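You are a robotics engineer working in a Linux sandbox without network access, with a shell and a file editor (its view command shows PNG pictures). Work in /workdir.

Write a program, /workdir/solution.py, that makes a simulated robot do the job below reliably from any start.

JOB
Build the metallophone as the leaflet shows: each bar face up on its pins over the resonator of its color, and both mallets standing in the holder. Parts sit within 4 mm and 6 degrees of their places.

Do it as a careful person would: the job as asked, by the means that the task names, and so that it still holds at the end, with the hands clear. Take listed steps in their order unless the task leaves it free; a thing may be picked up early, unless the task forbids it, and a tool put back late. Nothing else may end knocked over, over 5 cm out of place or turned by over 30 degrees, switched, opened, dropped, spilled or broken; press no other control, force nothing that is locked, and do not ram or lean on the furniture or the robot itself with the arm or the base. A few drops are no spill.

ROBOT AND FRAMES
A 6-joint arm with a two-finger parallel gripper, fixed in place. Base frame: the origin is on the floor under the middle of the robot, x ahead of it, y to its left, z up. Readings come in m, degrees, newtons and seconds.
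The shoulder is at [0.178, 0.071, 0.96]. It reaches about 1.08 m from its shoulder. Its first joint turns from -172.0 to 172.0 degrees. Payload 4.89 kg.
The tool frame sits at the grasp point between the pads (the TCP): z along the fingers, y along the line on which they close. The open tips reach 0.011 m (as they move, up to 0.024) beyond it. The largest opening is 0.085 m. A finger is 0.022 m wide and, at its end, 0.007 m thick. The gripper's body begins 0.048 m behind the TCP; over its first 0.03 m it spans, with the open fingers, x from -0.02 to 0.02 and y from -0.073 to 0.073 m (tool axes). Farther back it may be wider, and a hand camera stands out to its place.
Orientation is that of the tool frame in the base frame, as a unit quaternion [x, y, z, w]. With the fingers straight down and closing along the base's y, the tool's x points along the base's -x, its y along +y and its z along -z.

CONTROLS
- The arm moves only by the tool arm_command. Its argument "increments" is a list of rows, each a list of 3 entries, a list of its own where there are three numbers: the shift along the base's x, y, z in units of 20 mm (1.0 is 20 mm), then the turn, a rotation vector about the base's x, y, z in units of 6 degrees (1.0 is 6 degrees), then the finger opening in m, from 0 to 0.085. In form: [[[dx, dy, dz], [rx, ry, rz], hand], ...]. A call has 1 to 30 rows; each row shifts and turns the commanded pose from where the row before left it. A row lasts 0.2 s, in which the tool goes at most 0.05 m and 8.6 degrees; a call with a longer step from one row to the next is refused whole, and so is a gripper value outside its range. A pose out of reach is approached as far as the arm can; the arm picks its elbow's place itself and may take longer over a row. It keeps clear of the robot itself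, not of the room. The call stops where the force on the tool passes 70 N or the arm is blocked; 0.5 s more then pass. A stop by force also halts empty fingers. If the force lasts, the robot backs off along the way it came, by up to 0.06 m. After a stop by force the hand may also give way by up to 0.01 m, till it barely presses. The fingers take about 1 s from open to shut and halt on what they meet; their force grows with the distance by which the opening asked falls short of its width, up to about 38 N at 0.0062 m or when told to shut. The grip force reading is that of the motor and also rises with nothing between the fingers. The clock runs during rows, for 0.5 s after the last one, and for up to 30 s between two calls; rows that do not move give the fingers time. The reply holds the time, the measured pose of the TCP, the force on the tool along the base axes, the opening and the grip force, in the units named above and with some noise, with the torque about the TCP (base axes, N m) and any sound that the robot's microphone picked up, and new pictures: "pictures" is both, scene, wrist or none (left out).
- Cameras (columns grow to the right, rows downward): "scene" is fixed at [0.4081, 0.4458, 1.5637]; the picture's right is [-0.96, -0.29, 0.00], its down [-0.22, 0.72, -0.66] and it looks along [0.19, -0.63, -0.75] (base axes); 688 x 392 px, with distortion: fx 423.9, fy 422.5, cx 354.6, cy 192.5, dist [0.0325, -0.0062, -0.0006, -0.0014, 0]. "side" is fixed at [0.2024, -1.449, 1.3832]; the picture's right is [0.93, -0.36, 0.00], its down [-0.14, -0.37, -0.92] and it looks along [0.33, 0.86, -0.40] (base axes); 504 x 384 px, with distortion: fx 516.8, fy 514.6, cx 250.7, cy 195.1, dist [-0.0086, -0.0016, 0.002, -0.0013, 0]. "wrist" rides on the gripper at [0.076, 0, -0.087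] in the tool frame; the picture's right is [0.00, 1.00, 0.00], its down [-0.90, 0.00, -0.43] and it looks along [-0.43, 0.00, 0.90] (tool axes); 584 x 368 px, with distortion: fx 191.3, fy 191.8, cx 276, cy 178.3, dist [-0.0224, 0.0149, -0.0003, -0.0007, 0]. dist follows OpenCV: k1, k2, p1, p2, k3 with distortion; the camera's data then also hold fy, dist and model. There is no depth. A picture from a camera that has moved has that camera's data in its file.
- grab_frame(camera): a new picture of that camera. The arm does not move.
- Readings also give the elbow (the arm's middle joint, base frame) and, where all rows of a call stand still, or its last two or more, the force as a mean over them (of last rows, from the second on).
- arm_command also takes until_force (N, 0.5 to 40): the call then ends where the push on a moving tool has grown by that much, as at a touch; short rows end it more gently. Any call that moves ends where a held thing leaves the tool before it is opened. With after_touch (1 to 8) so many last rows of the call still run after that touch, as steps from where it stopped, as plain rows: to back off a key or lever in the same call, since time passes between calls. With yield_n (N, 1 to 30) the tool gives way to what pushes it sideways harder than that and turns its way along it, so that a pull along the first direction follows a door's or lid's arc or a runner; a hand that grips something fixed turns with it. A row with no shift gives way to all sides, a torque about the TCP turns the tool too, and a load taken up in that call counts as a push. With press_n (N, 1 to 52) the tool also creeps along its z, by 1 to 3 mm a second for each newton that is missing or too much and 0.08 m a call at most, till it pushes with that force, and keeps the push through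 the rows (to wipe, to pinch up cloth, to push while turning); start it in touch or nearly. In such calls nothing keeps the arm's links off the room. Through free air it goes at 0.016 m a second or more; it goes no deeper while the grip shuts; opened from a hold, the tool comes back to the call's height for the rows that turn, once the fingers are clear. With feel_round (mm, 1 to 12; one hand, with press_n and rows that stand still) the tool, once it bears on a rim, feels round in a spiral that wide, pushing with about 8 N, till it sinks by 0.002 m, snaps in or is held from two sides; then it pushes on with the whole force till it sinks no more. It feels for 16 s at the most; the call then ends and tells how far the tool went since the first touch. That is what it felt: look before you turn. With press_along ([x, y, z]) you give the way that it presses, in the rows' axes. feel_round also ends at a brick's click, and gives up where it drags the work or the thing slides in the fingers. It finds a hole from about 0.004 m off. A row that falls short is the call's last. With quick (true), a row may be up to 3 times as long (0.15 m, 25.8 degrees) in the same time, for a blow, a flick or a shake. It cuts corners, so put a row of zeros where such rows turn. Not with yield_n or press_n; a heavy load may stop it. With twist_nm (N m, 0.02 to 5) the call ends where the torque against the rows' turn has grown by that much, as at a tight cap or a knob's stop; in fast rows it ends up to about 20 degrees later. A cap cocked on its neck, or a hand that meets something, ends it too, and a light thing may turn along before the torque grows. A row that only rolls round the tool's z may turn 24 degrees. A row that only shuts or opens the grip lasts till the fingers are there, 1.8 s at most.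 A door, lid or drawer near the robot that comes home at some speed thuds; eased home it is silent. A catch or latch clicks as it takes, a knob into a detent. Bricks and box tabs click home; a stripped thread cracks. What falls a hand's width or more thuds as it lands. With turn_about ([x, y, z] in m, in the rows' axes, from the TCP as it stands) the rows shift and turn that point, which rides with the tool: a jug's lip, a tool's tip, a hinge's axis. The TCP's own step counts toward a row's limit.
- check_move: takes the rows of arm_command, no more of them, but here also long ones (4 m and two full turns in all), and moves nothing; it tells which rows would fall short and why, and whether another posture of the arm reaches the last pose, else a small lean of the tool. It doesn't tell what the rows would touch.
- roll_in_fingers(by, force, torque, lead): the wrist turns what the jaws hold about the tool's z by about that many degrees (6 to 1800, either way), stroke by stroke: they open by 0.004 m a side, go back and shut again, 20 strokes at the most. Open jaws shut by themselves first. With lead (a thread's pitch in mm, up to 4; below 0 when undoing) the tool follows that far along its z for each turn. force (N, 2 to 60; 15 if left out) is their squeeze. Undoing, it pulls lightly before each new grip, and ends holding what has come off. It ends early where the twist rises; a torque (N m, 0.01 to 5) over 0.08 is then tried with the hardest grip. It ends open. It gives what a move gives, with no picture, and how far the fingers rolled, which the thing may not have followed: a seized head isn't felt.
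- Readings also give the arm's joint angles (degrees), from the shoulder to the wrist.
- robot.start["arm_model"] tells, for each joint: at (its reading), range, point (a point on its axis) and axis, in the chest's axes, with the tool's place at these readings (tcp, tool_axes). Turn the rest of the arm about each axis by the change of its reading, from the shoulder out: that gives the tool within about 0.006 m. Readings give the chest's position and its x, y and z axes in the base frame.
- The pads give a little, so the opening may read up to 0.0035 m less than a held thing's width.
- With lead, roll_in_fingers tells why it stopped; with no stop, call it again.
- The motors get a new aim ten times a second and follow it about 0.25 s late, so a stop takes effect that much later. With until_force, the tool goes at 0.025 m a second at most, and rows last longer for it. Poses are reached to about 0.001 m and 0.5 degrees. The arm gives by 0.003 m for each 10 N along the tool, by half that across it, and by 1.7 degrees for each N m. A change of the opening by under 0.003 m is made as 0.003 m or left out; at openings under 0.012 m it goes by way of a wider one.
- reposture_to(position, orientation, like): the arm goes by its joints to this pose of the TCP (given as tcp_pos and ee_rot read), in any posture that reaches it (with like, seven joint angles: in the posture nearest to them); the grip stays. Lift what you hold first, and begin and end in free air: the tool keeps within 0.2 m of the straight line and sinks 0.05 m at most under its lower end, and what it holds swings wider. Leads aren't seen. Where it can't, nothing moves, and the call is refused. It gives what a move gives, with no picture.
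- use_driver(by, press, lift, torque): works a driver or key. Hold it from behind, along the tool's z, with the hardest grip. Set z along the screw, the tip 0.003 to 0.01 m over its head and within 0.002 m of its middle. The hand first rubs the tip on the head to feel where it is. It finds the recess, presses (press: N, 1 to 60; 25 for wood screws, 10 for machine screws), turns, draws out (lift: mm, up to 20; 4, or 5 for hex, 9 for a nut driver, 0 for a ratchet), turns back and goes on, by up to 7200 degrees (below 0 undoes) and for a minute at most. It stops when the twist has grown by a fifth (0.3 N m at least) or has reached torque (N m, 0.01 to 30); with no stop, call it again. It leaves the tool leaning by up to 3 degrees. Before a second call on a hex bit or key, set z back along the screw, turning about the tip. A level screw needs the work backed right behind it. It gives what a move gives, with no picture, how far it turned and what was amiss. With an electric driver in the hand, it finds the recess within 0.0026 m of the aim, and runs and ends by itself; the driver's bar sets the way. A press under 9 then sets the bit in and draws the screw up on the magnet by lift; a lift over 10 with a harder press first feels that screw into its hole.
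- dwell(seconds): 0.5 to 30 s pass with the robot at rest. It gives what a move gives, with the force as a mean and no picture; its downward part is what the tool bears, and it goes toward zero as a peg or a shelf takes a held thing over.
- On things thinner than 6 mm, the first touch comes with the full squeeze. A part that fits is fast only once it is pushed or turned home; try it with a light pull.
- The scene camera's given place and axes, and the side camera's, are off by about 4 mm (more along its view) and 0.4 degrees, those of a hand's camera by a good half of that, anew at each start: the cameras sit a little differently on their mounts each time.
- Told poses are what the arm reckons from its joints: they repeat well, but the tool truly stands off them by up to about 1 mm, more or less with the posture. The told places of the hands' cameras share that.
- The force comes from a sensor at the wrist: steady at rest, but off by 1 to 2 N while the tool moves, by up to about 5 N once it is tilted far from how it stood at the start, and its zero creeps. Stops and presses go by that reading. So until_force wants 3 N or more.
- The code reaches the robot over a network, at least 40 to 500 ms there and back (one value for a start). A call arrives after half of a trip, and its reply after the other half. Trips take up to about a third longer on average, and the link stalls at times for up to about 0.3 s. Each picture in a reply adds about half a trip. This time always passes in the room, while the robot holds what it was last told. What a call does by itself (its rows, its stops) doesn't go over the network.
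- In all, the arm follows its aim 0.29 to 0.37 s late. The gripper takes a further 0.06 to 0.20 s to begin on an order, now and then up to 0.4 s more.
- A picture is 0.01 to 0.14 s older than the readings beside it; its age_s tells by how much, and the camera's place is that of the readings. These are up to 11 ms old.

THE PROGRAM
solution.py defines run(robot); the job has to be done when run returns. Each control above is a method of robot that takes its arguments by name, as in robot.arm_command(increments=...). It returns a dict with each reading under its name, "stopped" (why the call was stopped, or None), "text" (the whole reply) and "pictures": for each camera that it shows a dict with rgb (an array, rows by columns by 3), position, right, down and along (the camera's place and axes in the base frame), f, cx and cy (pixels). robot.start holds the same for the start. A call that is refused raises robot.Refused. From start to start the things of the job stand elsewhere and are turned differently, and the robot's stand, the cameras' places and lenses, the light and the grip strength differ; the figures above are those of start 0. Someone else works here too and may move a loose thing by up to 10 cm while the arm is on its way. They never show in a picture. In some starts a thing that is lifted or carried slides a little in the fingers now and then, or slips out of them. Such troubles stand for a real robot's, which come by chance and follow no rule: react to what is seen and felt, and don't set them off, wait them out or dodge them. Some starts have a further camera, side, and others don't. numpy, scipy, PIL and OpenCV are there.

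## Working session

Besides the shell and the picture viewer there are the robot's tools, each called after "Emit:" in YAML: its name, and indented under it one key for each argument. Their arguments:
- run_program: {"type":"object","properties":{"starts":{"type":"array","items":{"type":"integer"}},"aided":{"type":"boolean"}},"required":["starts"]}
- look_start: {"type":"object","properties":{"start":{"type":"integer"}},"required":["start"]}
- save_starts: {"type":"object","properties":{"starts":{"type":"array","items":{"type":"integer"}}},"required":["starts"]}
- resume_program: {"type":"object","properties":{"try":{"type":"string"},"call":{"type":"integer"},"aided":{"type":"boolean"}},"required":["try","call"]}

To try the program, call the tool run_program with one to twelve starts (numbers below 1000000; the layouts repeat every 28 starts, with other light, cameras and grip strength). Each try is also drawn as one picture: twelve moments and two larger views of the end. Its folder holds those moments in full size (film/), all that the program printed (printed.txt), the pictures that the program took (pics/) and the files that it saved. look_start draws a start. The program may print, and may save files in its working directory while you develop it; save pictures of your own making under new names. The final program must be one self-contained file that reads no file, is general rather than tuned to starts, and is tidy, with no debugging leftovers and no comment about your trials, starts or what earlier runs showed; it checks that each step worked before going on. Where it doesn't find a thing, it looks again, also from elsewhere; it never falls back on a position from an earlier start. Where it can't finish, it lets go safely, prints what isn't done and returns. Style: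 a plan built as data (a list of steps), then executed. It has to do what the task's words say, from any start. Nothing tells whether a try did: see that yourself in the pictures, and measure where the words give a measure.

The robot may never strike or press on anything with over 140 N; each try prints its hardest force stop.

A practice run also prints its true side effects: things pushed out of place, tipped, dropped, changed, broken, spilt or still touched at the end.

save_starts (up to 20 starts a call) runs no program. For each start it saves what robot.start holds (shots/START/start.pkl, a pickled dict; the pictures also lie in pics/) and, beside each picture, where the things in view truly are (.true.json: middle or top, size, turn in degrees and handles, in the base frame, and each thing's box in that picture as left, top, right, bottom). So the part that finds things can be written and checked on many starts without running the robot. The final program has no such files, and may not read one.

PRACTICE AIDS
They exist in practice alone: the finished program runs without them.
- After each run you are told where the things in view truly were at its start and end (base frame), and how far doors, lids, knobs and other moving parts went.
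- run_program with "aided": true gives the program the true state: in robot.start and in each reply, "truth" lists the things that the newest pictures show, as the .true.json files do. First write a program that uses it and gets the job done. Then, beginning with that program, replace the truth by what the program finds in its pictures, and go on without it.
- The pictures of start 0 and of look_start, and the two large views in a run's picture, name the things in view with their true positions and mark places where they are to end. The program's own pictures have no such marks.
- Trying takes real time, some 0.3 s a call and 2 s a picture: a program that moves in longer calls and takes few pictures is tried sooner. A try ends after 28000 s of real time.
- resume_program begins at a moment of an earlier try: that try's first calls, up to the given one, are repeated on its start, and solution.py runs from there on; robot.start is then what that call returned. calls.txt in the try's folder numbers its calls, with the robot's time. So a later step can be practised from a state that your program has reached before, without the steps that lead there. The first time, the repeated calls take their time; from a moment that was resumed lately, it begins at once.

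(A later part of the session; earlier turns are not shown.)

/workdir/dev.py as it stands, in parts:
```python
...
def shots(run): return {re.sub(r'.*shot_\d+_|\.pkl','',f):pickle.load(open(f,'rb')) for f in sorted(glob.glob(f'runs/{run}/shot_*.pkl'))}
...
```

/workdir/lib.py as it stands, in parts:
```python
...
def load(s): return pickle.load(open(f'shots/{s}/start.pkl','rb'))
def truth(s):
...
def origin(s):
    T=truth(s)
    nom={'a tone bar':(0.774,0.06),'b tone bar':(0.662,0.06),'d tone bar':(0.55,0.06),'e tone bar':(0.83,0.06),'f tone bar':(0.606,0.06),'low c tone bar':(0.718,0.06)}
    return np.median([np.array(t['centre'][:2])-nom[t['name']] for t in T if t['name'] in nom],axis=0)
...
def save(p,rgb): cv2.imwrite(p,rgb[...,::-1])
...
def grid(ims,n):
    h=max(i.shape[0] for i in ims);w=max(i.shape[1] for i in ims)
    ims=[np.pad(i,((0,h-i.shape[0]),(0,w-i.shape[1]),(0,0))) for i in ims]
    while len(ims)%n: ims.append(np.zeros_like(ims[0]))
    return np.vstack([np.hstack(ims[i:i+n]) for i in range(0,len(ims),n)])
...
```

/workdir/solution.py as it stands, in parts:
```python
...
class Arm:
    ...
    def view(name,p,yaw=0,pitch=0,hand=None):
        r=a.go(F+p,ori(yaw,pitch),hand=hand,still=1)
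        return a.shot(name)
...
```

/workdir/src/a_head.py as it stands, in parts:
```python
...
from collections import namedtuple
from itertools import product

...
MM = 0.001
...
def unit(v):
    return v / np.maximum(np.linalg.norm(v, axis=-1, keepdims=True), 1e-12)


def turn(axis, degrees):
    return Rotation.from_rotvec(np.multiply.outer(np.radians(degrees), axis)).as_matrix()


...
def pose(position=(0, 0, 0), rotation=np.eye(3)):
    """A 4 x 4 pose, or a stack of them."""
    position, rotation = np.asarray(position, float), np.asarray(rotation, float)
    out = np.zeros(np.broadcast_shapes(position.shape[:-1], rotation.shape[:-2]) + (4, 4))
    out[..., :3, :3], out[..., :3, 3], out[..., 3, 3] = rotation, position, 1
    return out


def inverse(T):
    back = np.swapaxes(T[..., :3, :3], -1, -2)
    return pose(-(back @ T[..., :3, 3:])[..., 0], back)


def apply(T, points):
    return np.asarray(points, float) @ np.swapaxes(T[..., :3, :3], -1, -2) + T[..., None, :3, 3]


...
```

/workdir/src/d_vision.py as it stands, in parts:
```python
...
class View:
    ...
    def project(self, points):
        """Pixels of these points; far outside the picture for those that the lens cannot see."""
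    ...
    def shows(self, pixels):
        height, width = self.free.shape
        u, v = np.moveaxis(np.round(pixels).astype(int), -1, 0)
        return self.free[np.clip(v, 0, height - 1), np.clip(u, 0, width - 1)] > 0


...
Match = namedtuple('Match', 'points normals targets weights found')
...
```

```bash
cd /workdir && cat src/c_hand.py src/d_vision.py dev.py lib.py
```

```text
# ---------------------------------------------------------------- model of the hand

OPEN = 0.085
HAND_CAMERA = pose((0.076, 0, -0.087), axes_from((-0.4305, 0, 0.9026), Y))


def fingertip(opening):
    """How far the fingertips reach beyond the TCP at this opening."""
    return np.sqrt(0.0575 ** 2 - (opening / 2 - 0.0057) ** 2) - 0.033


def hand_links(opening):
    """One finger's links as (y, z) of both ends, half their thickness, and half their width along x."""
    pad, tip = opening / 2, fingertip(opening)
    knuckle, heel = (pad + 0.0075, tip - 0.0445), (pad + 0.0255, tip - 0.051)
    crank = (0.055 + 0.007 * opening / OPEN, -0.0635 - 0.0235 * opening / OPEN)
    return [((pad + 0.0037, tip - 0.0037), (pad + 0.0037, tip - 0.036), 0.0037, 0.011),
            ((pad + 0.008, tip - 0.041), heel, 0.007, 0.0135),
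            (knuckle, (0.0132, -0.0775), 0.007, 0.0195),
            (heel, crank, 0.007, 0.0135),
            (crank, (0.0306, -0.0835), 0.007, 0.0135)]


def hand_blocks(opening):
    """Corners of the blocks that make up the hand, in the tool's frame."""
    blocks = [np.array(list(product((-0.02, 0.02), (-0.03, 0.03), (-0.063, -0.08)))),
              np.array(list(product((-0.032, 0.032), (-0.042, 0.042), (-0.074, -0.09))))]
    for (a, b, thick, wide), side in product(hand_links(opening), (-1, 1)):
        along = unit(np.subtract(b, a)) * thick
        across = np.array([along[1], -along[0]])
        ends = [end + sign * across for end in (a - along, b + along) for sign in (-1, 1)]
        blocks.append(np.array([(x, side * y, z) for y, z in ends for x in (-wide, wide)]))
    return blocks


# ---------------------------------------------------------------- pictures and edge fitting

class View:
    """A picture with its camera. For the hand's camera, mount is how far it sits off its told place."""

    def __init__(self, picture, mount=None, opening=None):
        self.rgb = np.asarray(picture['rgb'], np.float32)
        axes = np.array([picture['right'], picture['down'], picture['along']], float).T
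        self.told = pose(picture['position'], Rotation.from_matrix(axes).as_matrix())
        self.focal = np.array([picture['f'], picture.get('fy', picture['f'])])
        self.centre = np.array([picture['cx'], picture['cy']])
        self.dist = np.array(picture.get('dist', np.zeros(5)), float)
        self.mount, self.slack, self.cache = mount, np.eye(4), {}
        self.free = np.zeros(self.rgb.shape[:2], np.uint8)
        self.free[3:-3, 3:-3] = 1
        if opening is not None:
            self._mask_hand(opening)

    def _mask_hand(self, opening):
        for corners in hand_blocks(opening):
            local = apply(inverse(HAND_CAMERA @ self.mount), corners)
            pixels = local[:, :2] / np.maximum(local[:, 2:], 5 * MM) * self.focal + self.centre
            hull = cv2.convexHull(np.round(pixels).astype(np.int32))
            cv2.fillConvexPoly(self.free, hull, 0)
            cv2.polylines(self.free, [hull], True, 0, 5)

    @property
    def pose(self):
        return self.told @ self.slack if self.mount is None else self.told @ self.slack @ self.mount

    def project(self, points):
        """Pixels of these points; far outside the picture for those that the lens cannot see."""
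        T = self.pose
        local = (points - T[:3, 3]) @ T[:3, :3]
        depth = np.maximum(local[..., 2], 1e-4)
        x, y = np.clip(local[..., 0] / depth, -9, 9), np.clip(local[..., 1] / depth, -9, 9)
        k1, k2, p1, p2, k3 = self.dist
        square = x * x + y * y
        bounded = np.minimum(square, 4)
        gain = 1 + bounded * (k1 + bounded * (k2 + bounded * k3))
        u = x * gain + 2 * p1 * x * y + p2 * (square + 2 * x * x)
        v = y * gain + 2 * p2 * x * y + p1 * (square + 2 * y * y)
        return np.where(local[..., 2:] > 1e-3, np.stack([u, v], -1) * self.focal + self.centre, -999.0)

    def shows(self, pixels):
        height, width = self.free.shape
        u, v = np.moveaxis(np.round(pixels).astype(int), -1, 0)
        return self.free[np.clip(v, 0, height - 1), np.clip(u, 0, width - 1)] > 0


def sample(image, pixels):
    """The image's values at these pixels, interpolated."""
    flat = pixels.reshape(-1, 2).astype(np.float32)
    padded = np.pad(flat, ((0, -len(flat) % 256 + 256), (0, 0))).reshape(-1, 256, 2)
    values = cv2.remap(image, padded, None, cv2.INTER_LINEAR, borderMode=cv2.BORDER_REPLICATE)
    return values.reshape(-1, *image.shape[2:])[:len(flat)].reshape(pixels.shape[:-1] + image.shape[2:])


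class Body:
    """A shape at a pose."""

    def __init__(self, shape, at=None):
        self.shape, self.pose = shape, at

    def hides(self, eye, points, skin):
        back = inverse(self.pose)
        local, eye = apply(back, points), apply(back, [eye])[0]
        corners = self.shape.corners()
        middle, rays = corners.mean(0) - eye, unit(local - eye)
        near = np.linalg.norm(np.cross(rays, middle), axis=1) < np.linalg.norm(np.ptp(corners, axis=0)) / 2 + 5 * MM
        hidden = np.zeros(len(points), bool)
        if near.any():
            hidden[near] = self.shape.hides(eye, local[near], skin)
        return hidden


def visible_edges(view, body, others):
    """The body's edge points that this view shows, in the body's own frame."""
    eye = view.pose[:3, 3]
    edges = body.shape.outline(apply(inverse(body.pose), [eye])[0])
    edges = edges[view.shows(view.project(apply(body.pose, edges[:, :3])))]
    for other in [body] + [other for other in others if other is not body]:
        if len(edges) and other.pose is not None:
            edges = edges[~other.hides(eye, apply(body.pose, edges[:, :3]), 0.15 * MM if other is body else 0.3 * MM)]
    return edges


Match = namedtuple('Match', 'points normals targets weights found')


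def match_edges(view, body, others, reach):
    """For each visible edge point, the picture's edge that lies across it within about reach pixels."""
    edges = visible_edges(view, body, others)
    points = apply(body.pose, edges[:, :3])
    pixels = view.project(points)
    along = view.project(points + 1e-4 * edges[:, 3:6] @ body.pose[:3, :3].T) - pixels
    outward = view.project(points + 1e-4 * edges[:, 6:9] @ body.pose[:3, :3].T) - pixels
    spread = np.linalg.norm(along, axis=1) * 1e4 * np.linalg.norm(points - view.pose[:3, 3], axis=1) / view.focal[0]
    along = unit(along)
    normals = along[:, ::-1] * [1, -1]
    normals *= np.where(np.sum(normals * outward, 1) < 0, -1, 1)[:, None]

    steps = np.arange(-np.ceil(2 * reach) - 3, np.ceil(2 * reach) + 4) / 2
    line = pixels[:, None] + steps[:, None] * normals[:, None]
    profile = sum(sample(view.rgb, line + side * along[:, None]) for side in (-0.8, 0, 0.8)) / 3
    change = profile[:, 3:] + profile[:, 2:-1] - profile[:, 1:-2] - profile[:, :-3]
    steps, light = (steps[1:-2] + steps[2:-1]) / 2, change.mean(2)
    strength = np.sqrt(light ** 2 + 2 * np.sum((change - light[..., None]) ** 2, 2)) / 2
    strength *= np.where(light * edges[:, 9:10] > 0, 0.15, 1)

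    before, here, after = strength[:, :-2], strength[:, 1:-1], strength[:, 2:]
    merit = np.sqrt(here) * np.exp(-(steps[1:-1] / reach) ** 2) * ((here >= before) & (here > after))
    pick = (np.arange(len(points)), merit.argmax(1))
    before, here, after = before[pick], here[pick], after[pick]
    offset = steps[1:-1][pick[1]] + 0.25 * np.clip((after - before) / np.maximum(2 * here - before - after, 1e-6), -1, 1)
    found = np.clip((here - 2.5) / 7, 0, 1) * (merit[pick] > 0)
    return Match(edges[:, :3], normals, pixels + offset[:, None] * normals, edges[:, 10] * np.minimum(spread, 1), found)


def misfit(view, body, match):
    """How many pixels the matched points lie off their edges."""
    return np.sum((view.project(apply(body.pose, match.points)) - match.targets) * match.normals, 1)


def agreement(body, views, others):
    """The share of the body's visible outline that the pictures confirm, and how many points that is of."""
    good = total = 0.0
    for view in views:
        match = match_edges(view, body, others, 2.0)
        good += np.sum(match.weights * match.found * np.exp(-(misfit(view, body, match) / 1.1) ** 2))
        total += match.weights.sum()
    return good / max(total, 1e-6), total


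def spreads(shift, degrees):
    return np.r_[np.broadcast_to(shift, 3) * MM, np.radians(np.broadcast_to(degrees, 3))]


def fit(bodies, views, others, reaches, slack=None, mount=None):
    """Move bodies until their edges lie on those of the pictures.

    bodies maps each body to how far it may be off, along and about its own axes. With slack, each
    camera may be off by that much, too; with mount, so may the hand camera's seat, in all views alike.
    """
    movers = [(body, 'pose', spread) for body, spread in bodies.items()]
    movers += [(view, 'slack', slack) for view in views if slack is not None]
    starts = [getattr(thing, name) for thing, name, _ in movers]
    priors = [spread for _, _, spread in movers] + ([] if mount is None else [mount])
    stiffness = 1 / np.concatenate(priors) ** 2
    for reach in reaches:
        matches = [(i, body, j, view, match_edges(view, body, others, reach))
                   for (i, body), (j, view) in product(enumerate(bodies), enumerate(views))]
        for width in (1.0 * reach, 0.6 * reach, 0.4 * reach):
            moved = [step_of(inverse(start) @ getattr(thing, name)) for (thing, name, _), start in zip(movers, starts)]
            moved += [] if mount is None else [step_of(views[0].mount)]
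            hessian, pull = np.diag(stiffness), -stiffness * np.concatenate(moved)
            for i, body, j, view, match in matches:
                points = apply(body.pose, match.points)
                pixels = view.project(points)
                error = np.sum((pixels - match.targets) * match.normals, 1)
                slope = np.stack([np.sum((view.project(points + 1e-5 * axis) - pixels) * match.normals, 1) * 1e5
                                  for axis in (X, Y, Z)], 1)
                frames = [(i, body.pose, 1)]
                frames += [] if slack is None else [(len(bodies) + j, view.told @ view.slack, -1)]
                frames += [] if mount is None else [(len(movers), view.pose, -1)]
                rows = np.hstack([sign * np.c_[slope @ T[:3, :3], np.cross(points - T[:3, 3], slope) @ T[:3, :3]]
                                  for _, T, sign in frames])
                index = np.concatenate([6 * k + np.arange(6) for k, _, _ in frames])
                weight = match.weights * match.found / (1 + (error / width) ** 2) ** 2
                hessian[np.ix_(index, index)] += rows.T @ (rows * weight[:, None])
                pull[index] -= rows.T @ (weight * error)
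            steps = np.linalg.solve(hessian, pull).reshape(-1, 6)
            for (thing, name, _), step in zip(movers, steps):
                setattr(thing, name, getattr(thing, name) @ nudge(step))
            if mount is not None:
                views[0].mount[:] = views[0].mount @ nudge(steps[-1])


import glob,pickle,numpy as np,cv2,re
from lib import *
for f in sorted(glob.glob('src/*.py')):
    exec(compile(open(f).read(),f,'exec'))
np.set_printoptions(precision=4,suppress=True,linewidth=160)
def shots(run): return {re.sub(r'.*shot_\d+_|\.pkl','',f):pickle.load(open(f,'rb')) for f in sorted(glob.glob(f'runs/{run}/shot_*.pkl'))}
def draw(view,bodies,others=None,s=2,crop=None,mask=True):
    im=view.rgb.copy()
    if mask: im[view.free==0]=im[view.free==0]*.6+[0,0,90]
    im=big(im.clip(0,255).astype(np.uint8),s)
    for b in bodies:
        if b.pose is None: continue
        e=visible_edges(view,b,others if others is not None else bodies)
        for u,v in view.project(apply(b.pose,e[:,:3])):
            cv2.circle(im,(int(((u+.5)*s-.5)*8),int(((v+.5)*s-.5)*8)),int(4*s*.9),(0,255,255),-1,cv2.LINE_AA,3)
    if crop: x0,y0,x1,y1=[int(c*s) for c in crop]; im=im[y0:y1,x0:x1]
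    return im
import json,pickle,numpy as np,cv2
def load(s): return pickle.load(open(f'shots/{s}/start.pkl','rb'))
def truth(s):
    d={}
    import os
    for c in ['scene','wrist','side']:
        p=f'shots/{s}/pics/000_{c}.true.json'
        if not os.path.exists(p): continue
        for t in json.load(open(p))['things']:
            d[(t['name'],tuple(t['centre']))]=t
    return [t for k,t in sorted(d.items())]
def origin(s):
    T=truth(s)
    nom={'a tone bar':(0.774,0.06),'b tone bar':(0.662,0.06),'d tone bar':(0.55,0.06),'e tone bar':(0.83,0.06),'f tone bar':(0.606,0.06),'low c tone bar':(0.718,0.06)}
    return np.median([np.array(t['centre'][:2])-nom[t['name']] for t in T if t['name'] in nom],axis=0)
def project(c,P):
    P=np.asarray(P,float); d=P-np.asarray(c['position'])
    z=d@np.asarray(c['along']); x=d@np.asarray(c['right'])/z; y=d@np.asarray(c['down'])/z
    k1,k2,p1,p2,k3=c.get('dist',[0]*5); r2=x*x+y*y; g=1+k1*r2+k2*r2*r2+k3*r2**3
    xd=x*g+2*p1*x*y+p2*(r2+2*x*x); yd=y*g+p1*(r2+2*y*y)+2*p2*x*y
    return np.stack([c['f']*xd+c['cx'],c.get('fy',c['f'])*yd+c['cy']],-1)
def ortho(c,x0,x1,y0,y1,z,res):
    # up = +x, left = +y
    xs=np.arange(x1,x0,-res); ys=np.arange(y1,y0,-res)
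    X,Y=np.meshgrid(xs,ys,indexing='ij')
    uv=project(c,np.stack([X,Y,np.full_like(X,z)],-1)).astype(np.float32)
    return cv2.remap(c['rgb'],uv[...,0],uv[...,1],cv2.INTER_CUBIC)
def save(p,rgb): cv2.imwrite(p,rgb[...,::-1])
import glob
def S(n,run='004_start0'): return pickle.load(open(glob.glob(f'runs/{run}/shot_*_{n}.pkl')[0],'rb'))
def big(im,s): return cv2.resize(im,None,fx=s,fy=s,interpolation=cv2.INTER_CUBIC)
def grid(ims,n):
    h=max(i.shape[0] for i in ims);w=max(i.shape[1] for i in ims)
    ims=[np.pad(i,((0,h-i.shape[0]),(0,w-i.shape[1]),(0,0))) for i in ims]
    while len(ims)%n: ims.append(np.zeros_like(ims[0]))
    return np.vstack([np.hstack(ims[i:i+n]) for i in range(0,len(ims),n)])
def ray(c,uv):
    K=np.array([[c['f'],0,c['cx']],[0,c.get('fy',c['f']),c['cy']],[0,0,1]])
    n=cv2.undistortPointsIter(np.array([[uv]],float),K,np.array(c['dist'],float),None,None,(3,50,1e-9))[0,0]
    d=n[0]*np.array(c['right'])+n[1]*np.array(c['down'])+np.array(c['along']); return d/np.linalg.norm(d)
def tri(obs):
    A=np.zeros((3,3));b=np.zeros(3)
    for c,uv in obs:
        d=ray(c,uv);M=np.eye(3)-np.outer(d,d);A+=M;b+=M@c['position']
    P=np.linalg.solve(A,b); return P,[float(np.linalg.norm(project(c,P)-uv).round(1)) for c,uv in obs]
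def onz(c,uv,z):
    d=ray(c,uv); return c['position']+d*(z-c['position'][2])/d[2]
```

```bash
cd /workdir && cat calib.py base.py solution.py
```

```text
from dev import *
P=dict(top=74,hr=14,bw=26,bt=10,wy0=160,wy1=180,ww=74,ny0=160,ny1=180,nw=55.5,pwx=56.5,pnx=36.5,py=170,pr=3,ph=10,hy=220,hw=42,hz=52,hhx=24,hhy=200,hhr=4.5,sx0=24,sx1=34,sz0=6,sz1=16,
 cr=16,ir=10.5,ch=10,br=13, rl=182,rw=8,rh=12,rhx=170.3,rhr=3.5,fl=157,fw=6,fh=15,pinr=1.7,pinh=33,pp=40.07, lab=21,bhr=2.6,
 mr=3.5,ml=187,mb=10)
L=dict(c=199,d=188,e=177,f=172,g=163,a=153,b=145,c2=138)
for i,k in enumerate(L): P['L'+k]=L[k]; P['H'+k]=54.7-i*2.35
TL=dict(red=79,orange=70,yellow=62,green=58,blue=52,purple=46,pink=40,white=34)
for k in TL: P['T'+k]=TL[k]
def mk(kind,P,n=None):
    s=Shape(); p=type('p',(),P)
    if kind=='frame':
        s.box((-p.bw,p.bw),(-160,160),(p.top-p.bt,p.top),.5)
        s.box((-p.ww,p.ww),(p.wy0,p.wy1),(0,p.top),.5); s.box((-p.nw,p.nw),(-p.ny0,-p.ny1),(0,p.top),.5)
        s.box((-p.hw,p.hw),(-p.ny1,-p.hy),(0,p.hz),.5)
        for sg in(-1,1):
            s.box((sg*p.sx0,sg*p.sx1),(-160,160),(p.sz0,p.sz1),.3)
            s.circle((sg*p.hhx,-p.hhy,p.hz),p.hhr,-1)
            for x,y in((p.pwx,p.py),(p.pnx,-p.py)): s.rod(sg*x,y,(p.top,p.top+p.ph),p.pr,1); s.circle((sg*x,y,p.top+p.ph),p.pr,1)
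        for i in range(8): s.circle((0,140-40*i,p.top),p.hr)
    if kind=='tube':
        s.rod(0,0,(-p.ch,0),p.cr); s.rod(0,0,(-P['T'+n],-p.ch),p.br)
        s.circle((0,0,0),p.cr); s.circle((0,0,0),p.ir,-1); s.circle((0,0,-p.ch),p.cr); s.circle((0,0,-P['T'+n]),p.br)
    if kind=='bar':
        l=P['L'+n]/2; s.box((-l,l),(-13,13),(-8,0))
        for sg in(-1,1): s.circle((sg*P['H'+n],0,0),p.bhr,-1); s.line((sg*p.lab,-13,0),(sg*p.lab,13,0))
    if kind=='rail':
        s.box((-p.rl,p.rl),(-p.rw,p.rw),(0,p.rh)); s.box((-p.fl,p.fl),(-p.fw,p.fw),(p.rh,p.fh),.5)
        for sg in(-1,1): s.circle((sg*p.rhx,0,p.rh),p.rhr,-1)
        for i in range(8): s.rod((i-3.5)*p.pp,0,(p.fh,p.pinh),p.pinr,-1); s.circle(((i-3.5)*p.pp,0,p.pinh),p.pinr,-1)
    if kind=='mallet':
        s.rod(0,0,(0,p.ml-p.mb),p.mr,1); s.ball(p.ml,p.mb); s.circle((0,0,0),p.mr,1)
    return s
def scene(run,start):
    sh=shots(run); mount=np.eye(4)
    views=[View(c,mount,c['w']) for n,c in sh.items() if not n.startswith('leaf') and n not in('g2','g3','over','frameL-90')]
    o=np.r_[origin(start),0]; B=[]
    def add(kind,n,at): b=Body(mk(kind,P,n),at); b.kind=kind;b.n=n; B.append(b)
    add('frame',None,pose(o+[.75,-.25,.749]))
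    for t in truth(start):
        c=np.array(t['centre']); nm=t['name'].split()[0]
        if t['tilt']: continue
        if 'reson' in t['name']: add('tube',nm,pose([c[0],c[1],t['foot_top_z'][1]]))
        if 'bar' in t['name']: add('bar',{'low':'c'}.get(nm,nm),pose([c[0],c[1],.764],turn(Z,t['yaw'])))
        if 'rail' in t['name']: add('rail',None,pose([c[0],c[1],.749],turn(Z,t['yaw'])))
    add('bar','c2',pose(o+[.606,-.6,.764],turn(Z,90)))
    if start==3: add('tube','white',pose(o+[.728,-.506,.783]))
    for x in(.786,.836): add('mallet',None,pose(o+[x,-.498,.762],axes_from(-Y,X)))
    return views,B,mount
SC=[scene('004_start0',0),scene('005_start3',3),scene('005_start17',17)]
names=list(P)
for it in range(7):
    H=np.eye(len(names))/9.;g=np.zeros(len(names))
    for views,B,mount in SC:
        fit({b:spreads(5,2) for b in B},views,B,[5,3] if it==0 else [2.5 if it<4 else 1.8],mount=spreads(3,.3),slack=None if it<2 else spreads(.4,.05))
        for b in B:
            ms=[(v,match_edges(v,b,B,3 if it<4 else 1.8)) for v in views]
            J=[];E=[];W=[]
            sh1={}
            for k in names:
                s1=mk(b.kind,{**P,k:P[k]+1e-4},b.n)
                if any(getattr(s1,a).shape!=getattr(b.shape,a).shape for a in('edges','flanks')): continue
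                if any(np.any(getattr(s1,a)!=getattr(b.shape,a)) for a in('edges','flanks','balls')): sh1[k]=s1
            for v,m in ms:
                if not len(m.points): continue
                eye=apply(inverse(b.pose),[v.pose[:3,3]])[0]; all0=b.shape.outline(eye)[:,:3]
                idx=np.argmin(((m.points[:,None]-all0[None])**2).sum(2),1); e=misfit(v,b,m)
                j=np.zeros((len(e),len(names)+6))
                for k,s1 in sh1.items(): j[:,names.index(k)]=(misfit(v,b,m._replace(points=s1.outline(eye)[idx,:3]))-e)/1e-4
                for a in range(6):
                    b1=Body(b.shape,b.pose@nudge(np.eye(6)[a]*1e-6)); j[:,len(names)+a]=(misfit(v,b1,m)-e)/1e-6*1e-3
                dist=np.linalg.norm(m.points-eye,axis=1)
                J.append(j);E.append(e);W.append(m.weights*m.found/(1+(e/(1.2 if it<4 else .6))**2)**2*np.minimum(1,(.14/dist)**2))
            J=np.vstack(J);E=np.concatenate(E);W=np.concatenate(W)
            A=J.T@(J*W[:,None]); r=J.T@(W*E); n=len(names); D=np.linalg.inv(A[n:,n:]+np.eye(6)*1e-3)
            H+=A[:n,:n]-A[:n,n:]@D@A[n:,:n]; g+=r[:n]-A[:n,n:]@D@r[n:]
    d=-np.linalg.solve(H,g)
    for k,x in zip(names,d): P[k]+=x
    for views,B,mount in SC:
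        for b in B: b.shape=mk(b.kind,P,b.n)
print({k:round(float(v),2) for k,v in P.items()})
for views,B,mount in SC:
    print('mount',step_of(mount)*[1e3,1e3,1e3,57.3,57.3,57.3])
    print('slack',np.std([step_of(v.slack) for v in views],0)*[1e3,1e3,1e3,57.3,57.3,57.3])
    for b in B[:6]+B[-4:]: print(b.kind,b.n,b.pose[:3,3],b.pose[:3,2],np.round(agreement(b,views,B),2))
views,B,mount=SC[0]
save('v/a.png',grid([draw(views[i],B,s=3,crop=(0,0,584,300)) for i in (2,10)],1))
import numpy as np, pickle, time
from scipy.spatial.transform import Rotation as Rot
R0=np.diag([-1.,1,-1])
def ori(yaw=0,pitch=0,roll=0):
    return Rot.from_euler('ZYX',[yaw,-pitch,roll],degrees=True).as_matrix()@R0
class Arm:
    def __init__(s,robot):
        s.r=robot; s.last=robot.start; s.hand=robot.start['gripper_width']; s.n=0
        s.hand=min(s.hand,.085)
    @property
    def p(s): return np.array(s.last['tcp_pos'])
    @property
    def R(s): return Rot.from_quat(s.last['ee_rot']).as_matrix()
    def go(s,p=None,R=None,hand=None,step=.045,turn=8,still=0,**kw):
        p=s.p if p is None else np.array(p,float); R=s.R if R is None else R
        if hand is not None: s.hand=hand
        d=p-s.p; w=Rot.from_matrix(R@s.R.T).as_rotvec(degrees=True)
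        n=max(1,int(np.ceil(max(np.linalg.norm(d)/step,np.linalg.norm(w)/turn))))
        rows=[[(d/n/.02).tolist(),(w/n/6).tolist(),s.hand]]*n+[[[0,0,0],[0,0,0],s.hand]]*still
        while rows:
            k=dict(kw)
            if len(rows)>30: k.pop('pictures',None)
            s.last=s.r.arm_command(increments=rows[:30],**k); rows=rows[30:]
            if s.last['stopped']: print('stopped',s.last['stopped']); break
        return s.last
    def shot(s,name):
        r=s.r.grab_frame(camera='wrist')
        c=dict(r['pictures']['wrist']); c['p']=s.p; c['R']=s.R; c['w']=s.last['gripper_width']; c['truth']=r.get('truth')
        pickle.dump(c,open(f'shot_{s.n:02d}_{name}.pkl','wb')); s.n+=1
        return r
import numpy as np, pickle, time
from scipy.spatial.transform import Rotation as Rot
R0=np.diag([-1.,1,-1])
def ori(yaw=0,pitch=0,roll=0):
    return Rot.from_euler('ZYX',[yaw,-pitch,roll],degrees=True).as_matrix()@R0
class Arm:
    def __init__(s,robot):
        s.r=robot; s.last=robot.start; s.hand=robot.start['gripper_width']; s.n=0
        s.hand=min(s.hand,.085)
    @property
    def p(s): return np.array(s.last['tcp_pos'])
    @property
    def R(s): return Rot.from_quat(s.last['ee_rot']).as_matrix()
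    def go(s,p=None,R=None,hand=None,step=.045,turn=8,still=0,**kw):
        p=s.p if p is None else np.array(p,float); R=s.R if R is None else R
        if hand is not None: s.hand=hand
        d=p-s.p; w=Rot.from_matrix(R@s.R.T).as_rotvec(degrees=True)
        n=max(1,int(np.ceil(max(np.linalg.norm(d)/step,np.linalg.norm(w)/turn))))
        rows=[[(d/n/.02).tolist(),(w/n/6).tolist(),s.hand]]*n+[[[0,0,0],[0,0,0],s.hand]]*still
        while rows:
            k=dict(kw)
            if len(rows)>30: k.pop('pictures',None)
            s.last=s.r.arm_command(increments=rows[:30],**k); rows=rows[30:]
            if s.last['stopped']: print('stopped',s.last['stopped']); break
        return s.last
    def shot(s,name):
        r=s.r.grab_frame(camera='wrist')
        c=dict(r['pictures']['wrist']); c['p']=s.p; c['R']=s.R; c['w']=s.last['gripper_width']; c['truth']=r.get('truth')
        pickle.dump(c,open(f'shot_{s.n:02d}_{name}.pkl','wb')); s.n+=1
        return r
def run(robot):
    a=Arm(robot)
    T={t['name']:t for t in robot.start['truth']}
    o=np.array(T['b tone bar']['centre'])-[.662,.06,.76]
    F=np.array([.75,-.25,.749])+o
    pickle.dump(robot.start,open('start.pkl','wb'))
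    def view(name,p,yaw=0,pitch=0,hand=None):
        r=a.go(F+p,ori(yaw,pitch),hand=hand,still=1)
        return a.shot(name)
    view('over',np.array([.70,-.17,1.11])-F)
    view('fL',[0,.26,.19],0,10);view('nL',[-.16,.28,.19]); view('nM',[-.16,-.03,.19]); view('nR',[-.16,-.33,.19])
    view('fR',[-.05,-.28,.19],0,15); view('c90b',[0,-.12,.13],90); view('c0',[.05,0,.13],0);  view('cm90b',[0,.12,.13],-90)
```

View /workdir/start0/pics/000_scene.png

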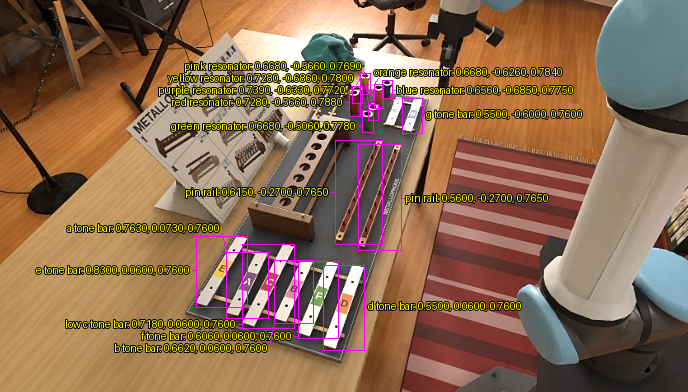

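```bash
cd /workdir && cat > v/sheet.py <<'E'
import sys
sys.path.insert(0,'.')
from dev import *
run=sys.argv[1]
sh=shots(run)
st=pickle.load(open(f'runs/{run}/start.pkl','rb'))
ims=[c['rgb'] for c in sh.values()]
save('v/a.png',grid(ims,3))
print(list(sh), list(st['pictures']), st.keys())
E
python v/sheet.py 006_start25; ls runs runs/006_start25
```

```text
['over', 'fL', 'nL', 'nM', 'nR', 'fR', 'c90b', 'c0', 'cm90b'] ['scene', 'wrist', 'side'] dict_keys(['stopped', 'text', 'time_s', 'tcp_pos', 'ee_rot', 'ft_force', 'moment', 'gripper_width', 'grasp_force', 'joint angles', 'elbow', 'chest position', 'chest axes', 'truth', 'pictures', 'arm_model'])
runs:
002_start1
004_start0
005_start17
005_start3
006_start13
006_start14
006_start18
006_start19
006_start22
006_start25
006_start27
006_start28
006_start29
006_start38
006_start4
006_start48

runs/006_start25:
calls.txt
film
film.png
pics
printed.txt
shot_00_over.pkl
shot_01_fL.pkl
shot_02_nL.pkl
shot_03_nM.pkl
shot_04_nR.pkl
shot_05_fR.pkl
shot_06_c90b.pkl
shot_07_c0.pkl
shot_08_cm90b.pkl
solution.py
start.pkl
```

View /workdir/v/a.png

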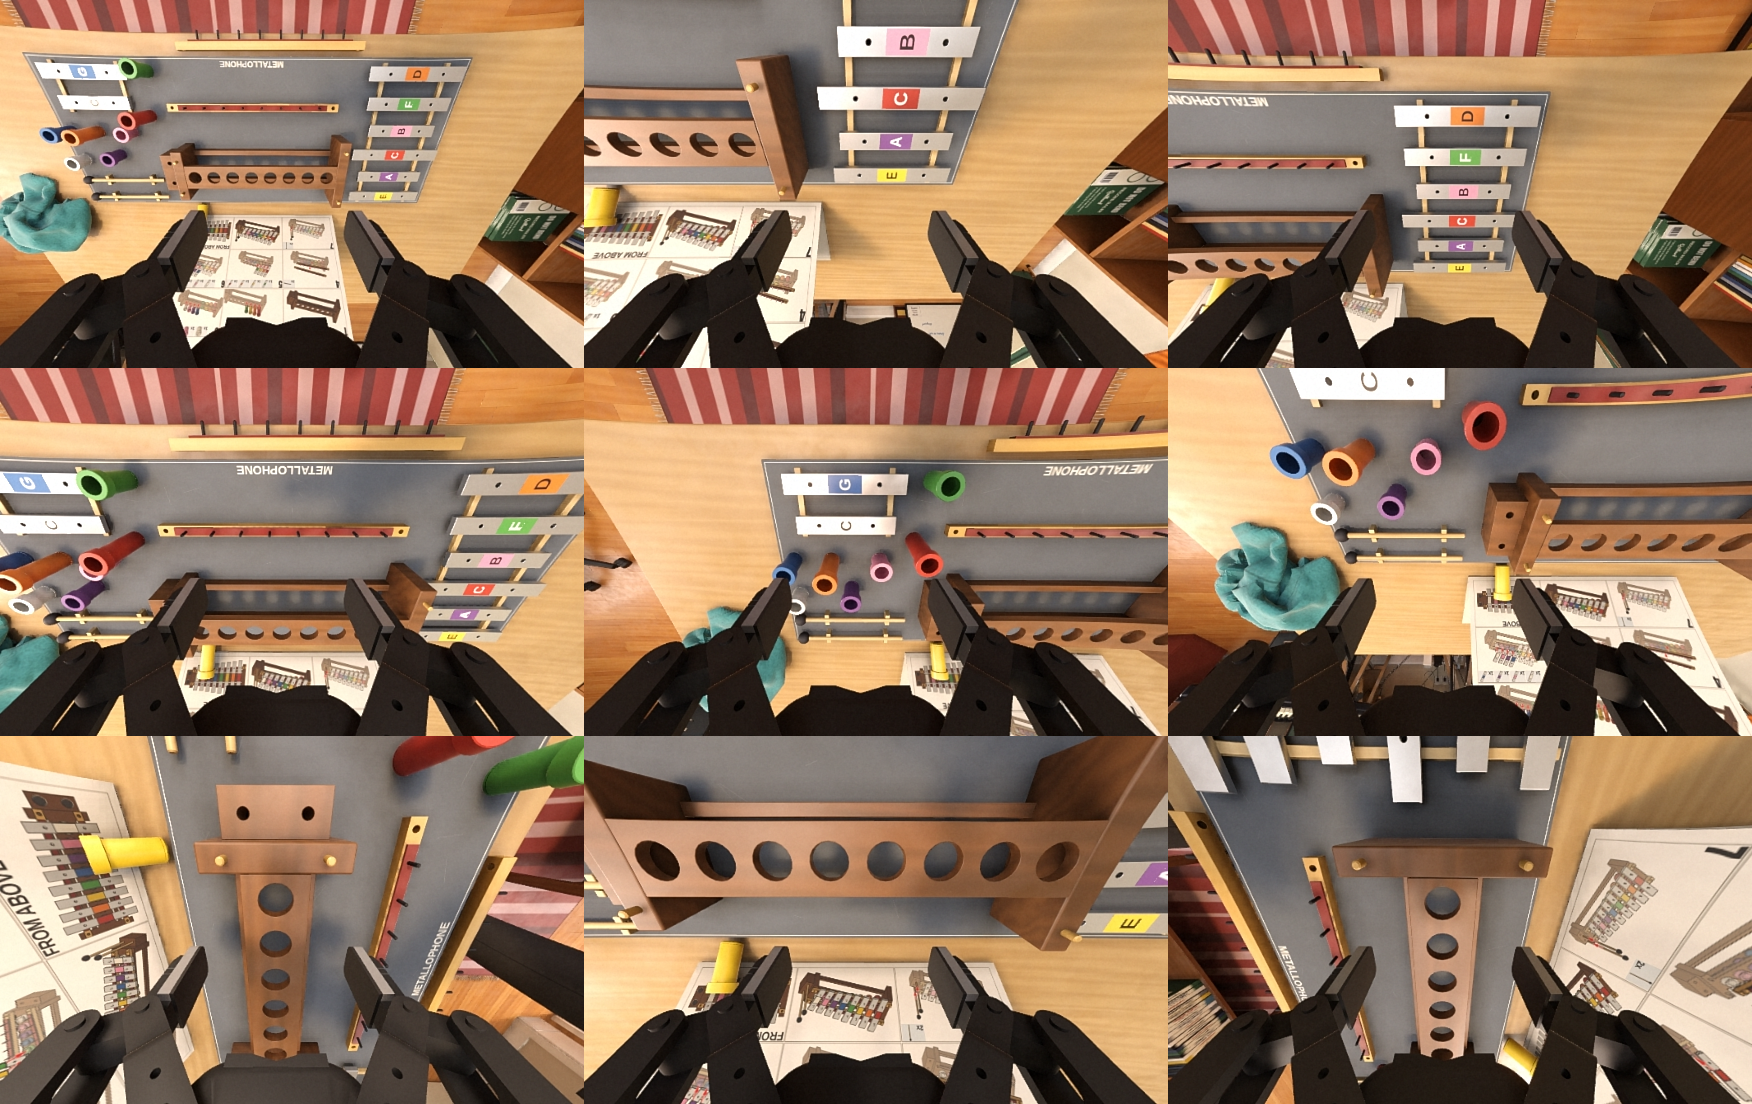

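```bash
cd /workdir && cat > src/b_shapes.py <<'E'
# ---------------------------------------------------------------- models of the things

Outline = namedtuple('Outline', 'places tangents outs tones weights')


class Shape:
    """Solids (boxes, and rods along z), with the edges and colours that a picture shows of them.

    It is built in millimetres. An edge has a tone: -1 where the feature is darker than what
    surrounds it, +1 where it is lighter, 0 for either.
    """

    def __init__(self):
        self.boxes, self.rods, self.colours = np.zeros((0, 6)), np.zeros((0, 5)), {}
        self.edges, self.flanks = np.zeros((0, 14)), np.zeros((0, 9))

    def _edge(self, places, tangents, outs, faces, tone, weight):
        columns = np.broadcast_arrays(places * MM, tangents, outs, faces)
        self.edges = np.r_[self.edges, np.hstack(columns + (np.tile([tone, weight], (len(places), 1)),))]

    def _flank(self, middle, axis, radius, tone):
        self.flanks = np.r_[self.flanks, [[*np.multiply(middle, MM), *axis, side * radius * MM, tone, 1] for side in (-1, 1)]]

    def line(self, a, b, faces=(Z, Z), weight=1.0):
        a, b = np.array(a, float), np.array(b, float)
        count = max(2, round(np.linalg.norm(b - a) / 4))
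        self._edge(a + np.outer((np.arange(count) + 0.5) / count, b - a), unit(b - a), *faces, 0, weight)

    def circle(self, centre, radius, face=Z, tone=0):
        count = 12 if radius < 7 else 28
        outs = turn(Z, 360 * (np.arange(count) + 0.5) / count) @ X
        self._edge(centre + radius * outs, np.cross(Z, outs), outs, face, tone, 1)

    def box(self, xs, ys, zs, weight=1.0):
        low, high = np.array([sorted(xs), sorted(ys), sorted(zs)], float).T
        self.boxes = np.r_[self.boxes, [np.r_[low + high, high - low] * MM / 2]]
        for corner, axis in product(product((0, 1), repeat=3), range(3)):
            if weight and not corner[axis] and high[axis] - low[axis] > 4:
                a, faces = np.where(corner, high, low), np.delete(np.diag(2.0 * np.array(corner) - 1), axis, 0)
                self.line(a, np.where(np.arange(3) == axis, high, a), faces, weight)

    def rod(self, x, y, zs, radius, tone=0):
        self.rods = np.r_[self.rods, [np.array([x, y, np.mean(zs), radius, np.ptp(zs) / 2]) * MM]]
        count = max(3, round(np.ptp(zs) / 3))
        for z in min(zs) + np.ptp(zs) * (np.arange(count) + 0.5) / count:
            self._flank((x, y, z), Z, radius, tone)

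    def ball(self, z, radius):
        self.rods = np.r_[self.rods, [np.array([0, 0, z, 0.9 * radius, 0.8 * radius]) * MM]]
        for axis in product((-1, 0, 1), (-1, 0, 1), (0.2, 1.2)):
            self._flank((0, 0, z), unit(np.array(axis)), radius, -1)

    def paint(self, colour, xs, ys, zs):
        self.colours[colour] = np.array(list(product(xs, ys, zs))) * MM

    def outline(self, eye, stride=1):
        """The edge points for an eye at this place, or for each of several; those turned away weigh nothing."""
        eye, edges, flanks = eye[..., None, :], self.edges[::stride], self.flanks[::stride]
        sight = eye - edges[:, :3]
        facing = np.maximum(np.sum(sight * edges[:, 6:9], -1), np.sum(sight * edges[:, 9:12], -1)) > 0
        fixed = [np.broadcast_to(edges[:, k:k + 3], sight.shape) for k in (0, 3, 6)]
        axes, radii = flanks[:, 3:6], flanks[:, 6:7]
        across = np.cross(axes, eye - flanks[:, :3])
        share = np.minimum(np.abs(radii) / np.maximum(np.linalg.norm(across, axis=-1, keepdims=True), 1e-9), 0.999)
        outs = share * np.cross(unit(across), axes) + np.sign(radii) * np.sqrt(1 - share ** 2) * unit(across)
        rounded = [flanks[:, :3] + np.abs(radii) * outs, np.broadcast_to(axes, outs.shape), outs]
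        return Outline(*(np.concatenate(pair, -2) for pair in zip(fixed, rounded)), np.r_[edges[:, 12], flanks[:, 7]],
                       np.concatenate([facing * edges[:, 13], np.ones(outs.shape[:-1])], -1))

    def hides(self, eye, points, skin):
        """Which points lie behind the solids, taken as thinner by skin, for an eye at this place."""
        rays = points - eye
        rays[np.abs(rays) < 1e-9] = 1e-9
        hidden = np.zeros(len(points), bool)
        for box in self.boxes:
            a, b = (box[:3] - box[3:] + skin - eye) / rays, (box[:3] + box[3:] - skin - eye) / rays
            enter, leave = np.minimum(a, b).max(1), np.maximum(a, b).min(1)
            hidden |= (enter < leave) & (enter < 1) & (leave > 0)
        flat = np.sum(rays[:, :2] ** 2, 1)
        for x, y, z, radius, half in self.rods:
            offset = eye[:2] - (x, y)
            middle = -(rays[:, :2] @ offset) / flat
            square = middle ** 2 - (offset @ offset - (radius - skin) ** 2) / flat
            span = np.sqrt(np.maximum(square, 0))
            a, b = (z - half + skin - eye[2]) / rays[:, 2], (z + half - skin - eye[2]) / rays[:, 2]
            enter, leave = np.maximum(middle - span, np.minimum(a, b)), np.minimum(middle + span, np.maximum(a, b))
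            hidden |= (square > 0) & (enter < leave) & (enter < 1) & (leave > 0)
        return hidden

    def distance(self, points):
        """How far the points are from the solids; below zero inside them."""
        overs = [np.abs(points - box[:3]) - box[3:] for box in self.boxes]
        for x, y, z, radius, half in self.rods:
            overs.append(np.stack([np.hypot(points[..., 0] - x, points[..., 1] - y) - radius,
                                   np.abs(points[..., 2] - z) - half], -1))
        return np.min([np.linalg.norm(np.maximum(over, 0), axis=-1) + np.minimum(over.max(-1), 0)
                       for over in overs], 0)

    @cached_property
    def bounds(self):
        """The middle and the half sizes of the box around all solids."""
        middles = np.r_[self.boxes[:, :3], self.rods[:, :3]]
        halves = np.r_[self.boxes[:, 3:], self.rods[:, [3, 3, 4]]]
        low, high = (middles - halves).min(0), (middles + halves).max(0)
        return (low + high) / 2, (high - low) / 2

    @cached_property
    def skin(self):
        """Points spread over the solids' surfaces."""
        rings = turn(Z, np.arange(0, 360, 45)) @ X
        found = [self.edges[::3, :3]]
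        for x, y, z, radius, half in self.rods:
            found += [(x, y, z + level) + radius * rings for level in np.linspace(-half, half, 2 + int(half / 0.008))]
        return np.concatenate(found)


E
sed -i 's/^from itertools import product/from functools import cached_property\nfrom itertools import product/' src/a_head.py
python - <<'E'
import re
s=open('/workdir/src/d_vision.py').read()
old=s[s.index('class Body:'):s.index("Match = namedtuple")]
new='''class Body:
    """A shape at a pose."""

    def __init__(self, shape, at=None):
        self.shape, self.pose = shape, at

    def hides(self, eye, points, skin):
        back = inverse(self.pose)
        local, eye = apply(back, points), apply(back, [eye])[0]
        middle, half = self.shape.bounds
        near = np.linalg.norm(np.cross(unit(local - eye), middle - eye), axis=1) < np.linalg.norm(half)
        hidden = np.zeros(len(points), bool)
        if near.any():
            hidden[near] = self.shape.hides(eye, local[near], skin)
        return hidden


def in_sight(view, body, points, others):
    """Which of these points of the body the view shows, with none of the others in front of them."""
    seen = view.shows(view.project(points))
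    for other in others:
        if seen.any() and other is not body and other.pose is not None:
            seen[seen] = ~other.hides(view.pose[:3, 3], points[seen], 0.3 * MM)
    return seen


def visible_edges(view, body, others):
    """The body's edge points that this view shows, in the body's own frame."""
    eye = apply(inverse(body.pose), [view.pose[:3, 3]])[0]
    edges = body.shape.outline(eye)
    seen = (edges.weights > 0) & in_sight(view, body, apply(body.pose, edges.places), others)
    seen[seen] = ~body.shape.hides(eye, edges.places[seen], 0.15 * MM)
    return Outline(*(column[seen] for column in edges))


'''
s=s.replace(old,new)
s=s.replace("points = apply(body.pose, edges[:, :3])\n    pixels","points = apply(body.pose, edges.places)\n    pixels")
s=s.replace("edges[:, 3:6]","edges.tangents").replace("edges[:, 6:9]","edges.outs").replace("edges[:, 9:10]","edges.tones[:, None]")
s=s.replace("Match(edges[:, :3],","Match(edges.places,").replace("edges[:, 10]","edges.weights")
open('/workdir/src/d_vision.py','w').write(s)
d=open('/workdir/dev.py').read().replace("e[:,:3]","e.places")
open('/workdir/dev.py','w').write(d)
E
python - <<'E'
import sys; sys.path.insert(0,'/workdir')
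import os; os.chdir('/workdir')
from lib import *
for s in range(28): print(s, np.round(origin(s),3), end=' | ')
print()
for t in truth(25): print(t)
E
python -c "import cv2,numpy,scipy;print(cv2.__version__,numpy.__version__,scipy.__version__, hasattr(cv2,'createLineSegmentDetector'))"
```

```text
0 [0. 0.] | 1 [0. 0.] | 2 [0.05 0.1 ] | 3 [0.1  0.15] | 4 [0. 0.] | 5 [0.05 0.2 ] | 6 [0.05 0.15] | 7 [0.1  0.15] | 8 [0.   0.05] | 9 [0.1  0.15] | 10 [0.1  0.15] | 11 [0.1  0.15] | 12 [0.1  0.15] | 13 [0.1 0.1] | 14 [0.05 0.1 ] | 15 [0.05 0.05] | 16 [0.1 0.1] | 17 [0.1 0.1] | 18 [0.05 0.05] | 19 [0.1  0.15] | 20 [0.05 0.2 ] | 21 [0.05 0.15] | 22 [0.05 0.05] | 23 [0.  0.2] | 24 [0.   0.15] | 25 [0.05 0.05] | 26 [0.05 0.05] | 27 [0.05 0.15] | 
{'name': 'a tone bar', 'centre': [0.824, 0.11, 0.76], 'size': [0.153, 0.026, 0.008], 'yaw': -90.0, 'tilt': 0, 'foot_top_z': [0.756, 0.764], 'box': [83, 249, 149, 301]}
{'name': 'b tone bar', 'centre': [0.712, 0.11, 0.76], 'size': [0.145, 0.026, 0.008], 'yaw': -90.0, 'tilt': 0, 'foot_top_z': [0.756, 0.764], 'box': [137, 264, 196, 319]}
{'name': 'blue resonator', 'centre': [0.718, -0.636, 0.775], 'size': [0.032, 0.032, 0.052], 'yaw': -90.0, 'tilt': 0, 'foot_top_z': [0.749, 0.801], 'box': [300, 136, 308, 155]}
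{'name': 'd tone bar', 'centre': [0.6, 0.11, 0.76], 'size': [0.188, 0.026, 0.008], 'yaw': -90.0, 'tilt': 0, 'foot_top_z': [0.756, 0.764], 'box': [187, 273, 253, 349]}
{'name': 'e tone bar', 'centre': [0.88, 0.11, 0.76], 'size': [0.177, 0.026, 0.008], 'yaw': -90.0, 'tilt': 0, 'foot_top_z': [0.756, 0.764], 'box': [54, 240, 130, 296]}
{'name': 'f tone bar', 'centre': [0.656, 0.11, 0.76], 'size': [0.172, 0.026, 0.008], 'yaw': -90.0, 'tilt': 0, 'foot_top_z': [0.756, 0.764], 'box': [160, 267, 225, 334]}
{'name': 'g tone bar', 'centre': [0.6, -0.55, 0.76], 'size': [0.163, 0.026, 0.008], 'yaw': -90.0, 'tilt': 0, 'foot_top_z': [0.756, 0.764], 'box': [326, 155, 343, 179]}
{'name': 'green resonator', 'centre': [0.596, -0.432, 0.778], 'size': [0.032, 0.032, 0.058], 'yaw': 114.0, 'tilt': 0, 'foot_top_z': [0.749, 0.807], 'box': [315, 164, 328, 188]}
{'name': 'low c tone bar', 'centre': [0.768, 0.11, 0.76], 'size': [0.199, 0.026, 0.008], 'yaw': -90.0, 'tilt': 0, 'foot_top_z': [0.756, 0.764], 'box': [99, 250, 178, 319]}
{'name': 'orange resonator', 'centre': [0.718, -0.576, 0.784], 'size': [0.032, 0.032, 0.07], 'yaw': -90.0, 'tilt': 0, 'foot_top_z': [0.749, 0.819], 'box': [291, 136, 302, 161]}
{'name': 'pin rail', 'centre': [0.543, -0.182, 0.748], 'size': [0.364, 0.016, 0.033], 'yaw': -90.0, 'tilt': 90, 'foot_top_z': [0.74, 0.756], 'box': [271, 198, 335, 287]}
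{'name': 'pin rail', 'centre': [0.665, -0.22, 0.765], 'size': [0.364, 0.016, 0.033], 'yaw': -90.0, 'tilt': 0, 'foot_top_z': [0.749, 0.782], 'box': [227, 180, 296, 258]}
{'name': 'pink resonator', 'centre': [0.718, -0.499, 0.769], 'size': [0.032, 0.032, 0.04], 'yaw': 176.0, 'tilt': 0, 'foot_top_z': [0.749, 0.789], 'box': [281, 155, 288, 170]}
{'name': 'purple resonator', 'centre': [0.772, -0.544, 0.772], 'size': [0.032, 0.032, 0.046], 'yaw': 78.0, 'tilt': 0, 'foot_top_z': [0.749, 0.795], 'box': [271, 145, 281, 162]}
{'name': 'red resonator', 'centre': [0.683, -0.448, 0.788], 'size': [0.032, 0.032, 0.079], 'yaw': -88.0, 'tilt': 0, 'foot_top_z': [0.749, 0.828], 'box': [287, 150, 299, 179]}
{'name': 'yellow resonator', 'centre': [0.94, -0.37, 0.769], 'size': [0.032, 0.032, 0.062], 'yaw': 136.0, 'tilt': 46, 'foot_top_z': [0.732, 0.807], 'box': [187, 154, 207, 177]}
4.12.0 2.3.5 1.16.1 True
```

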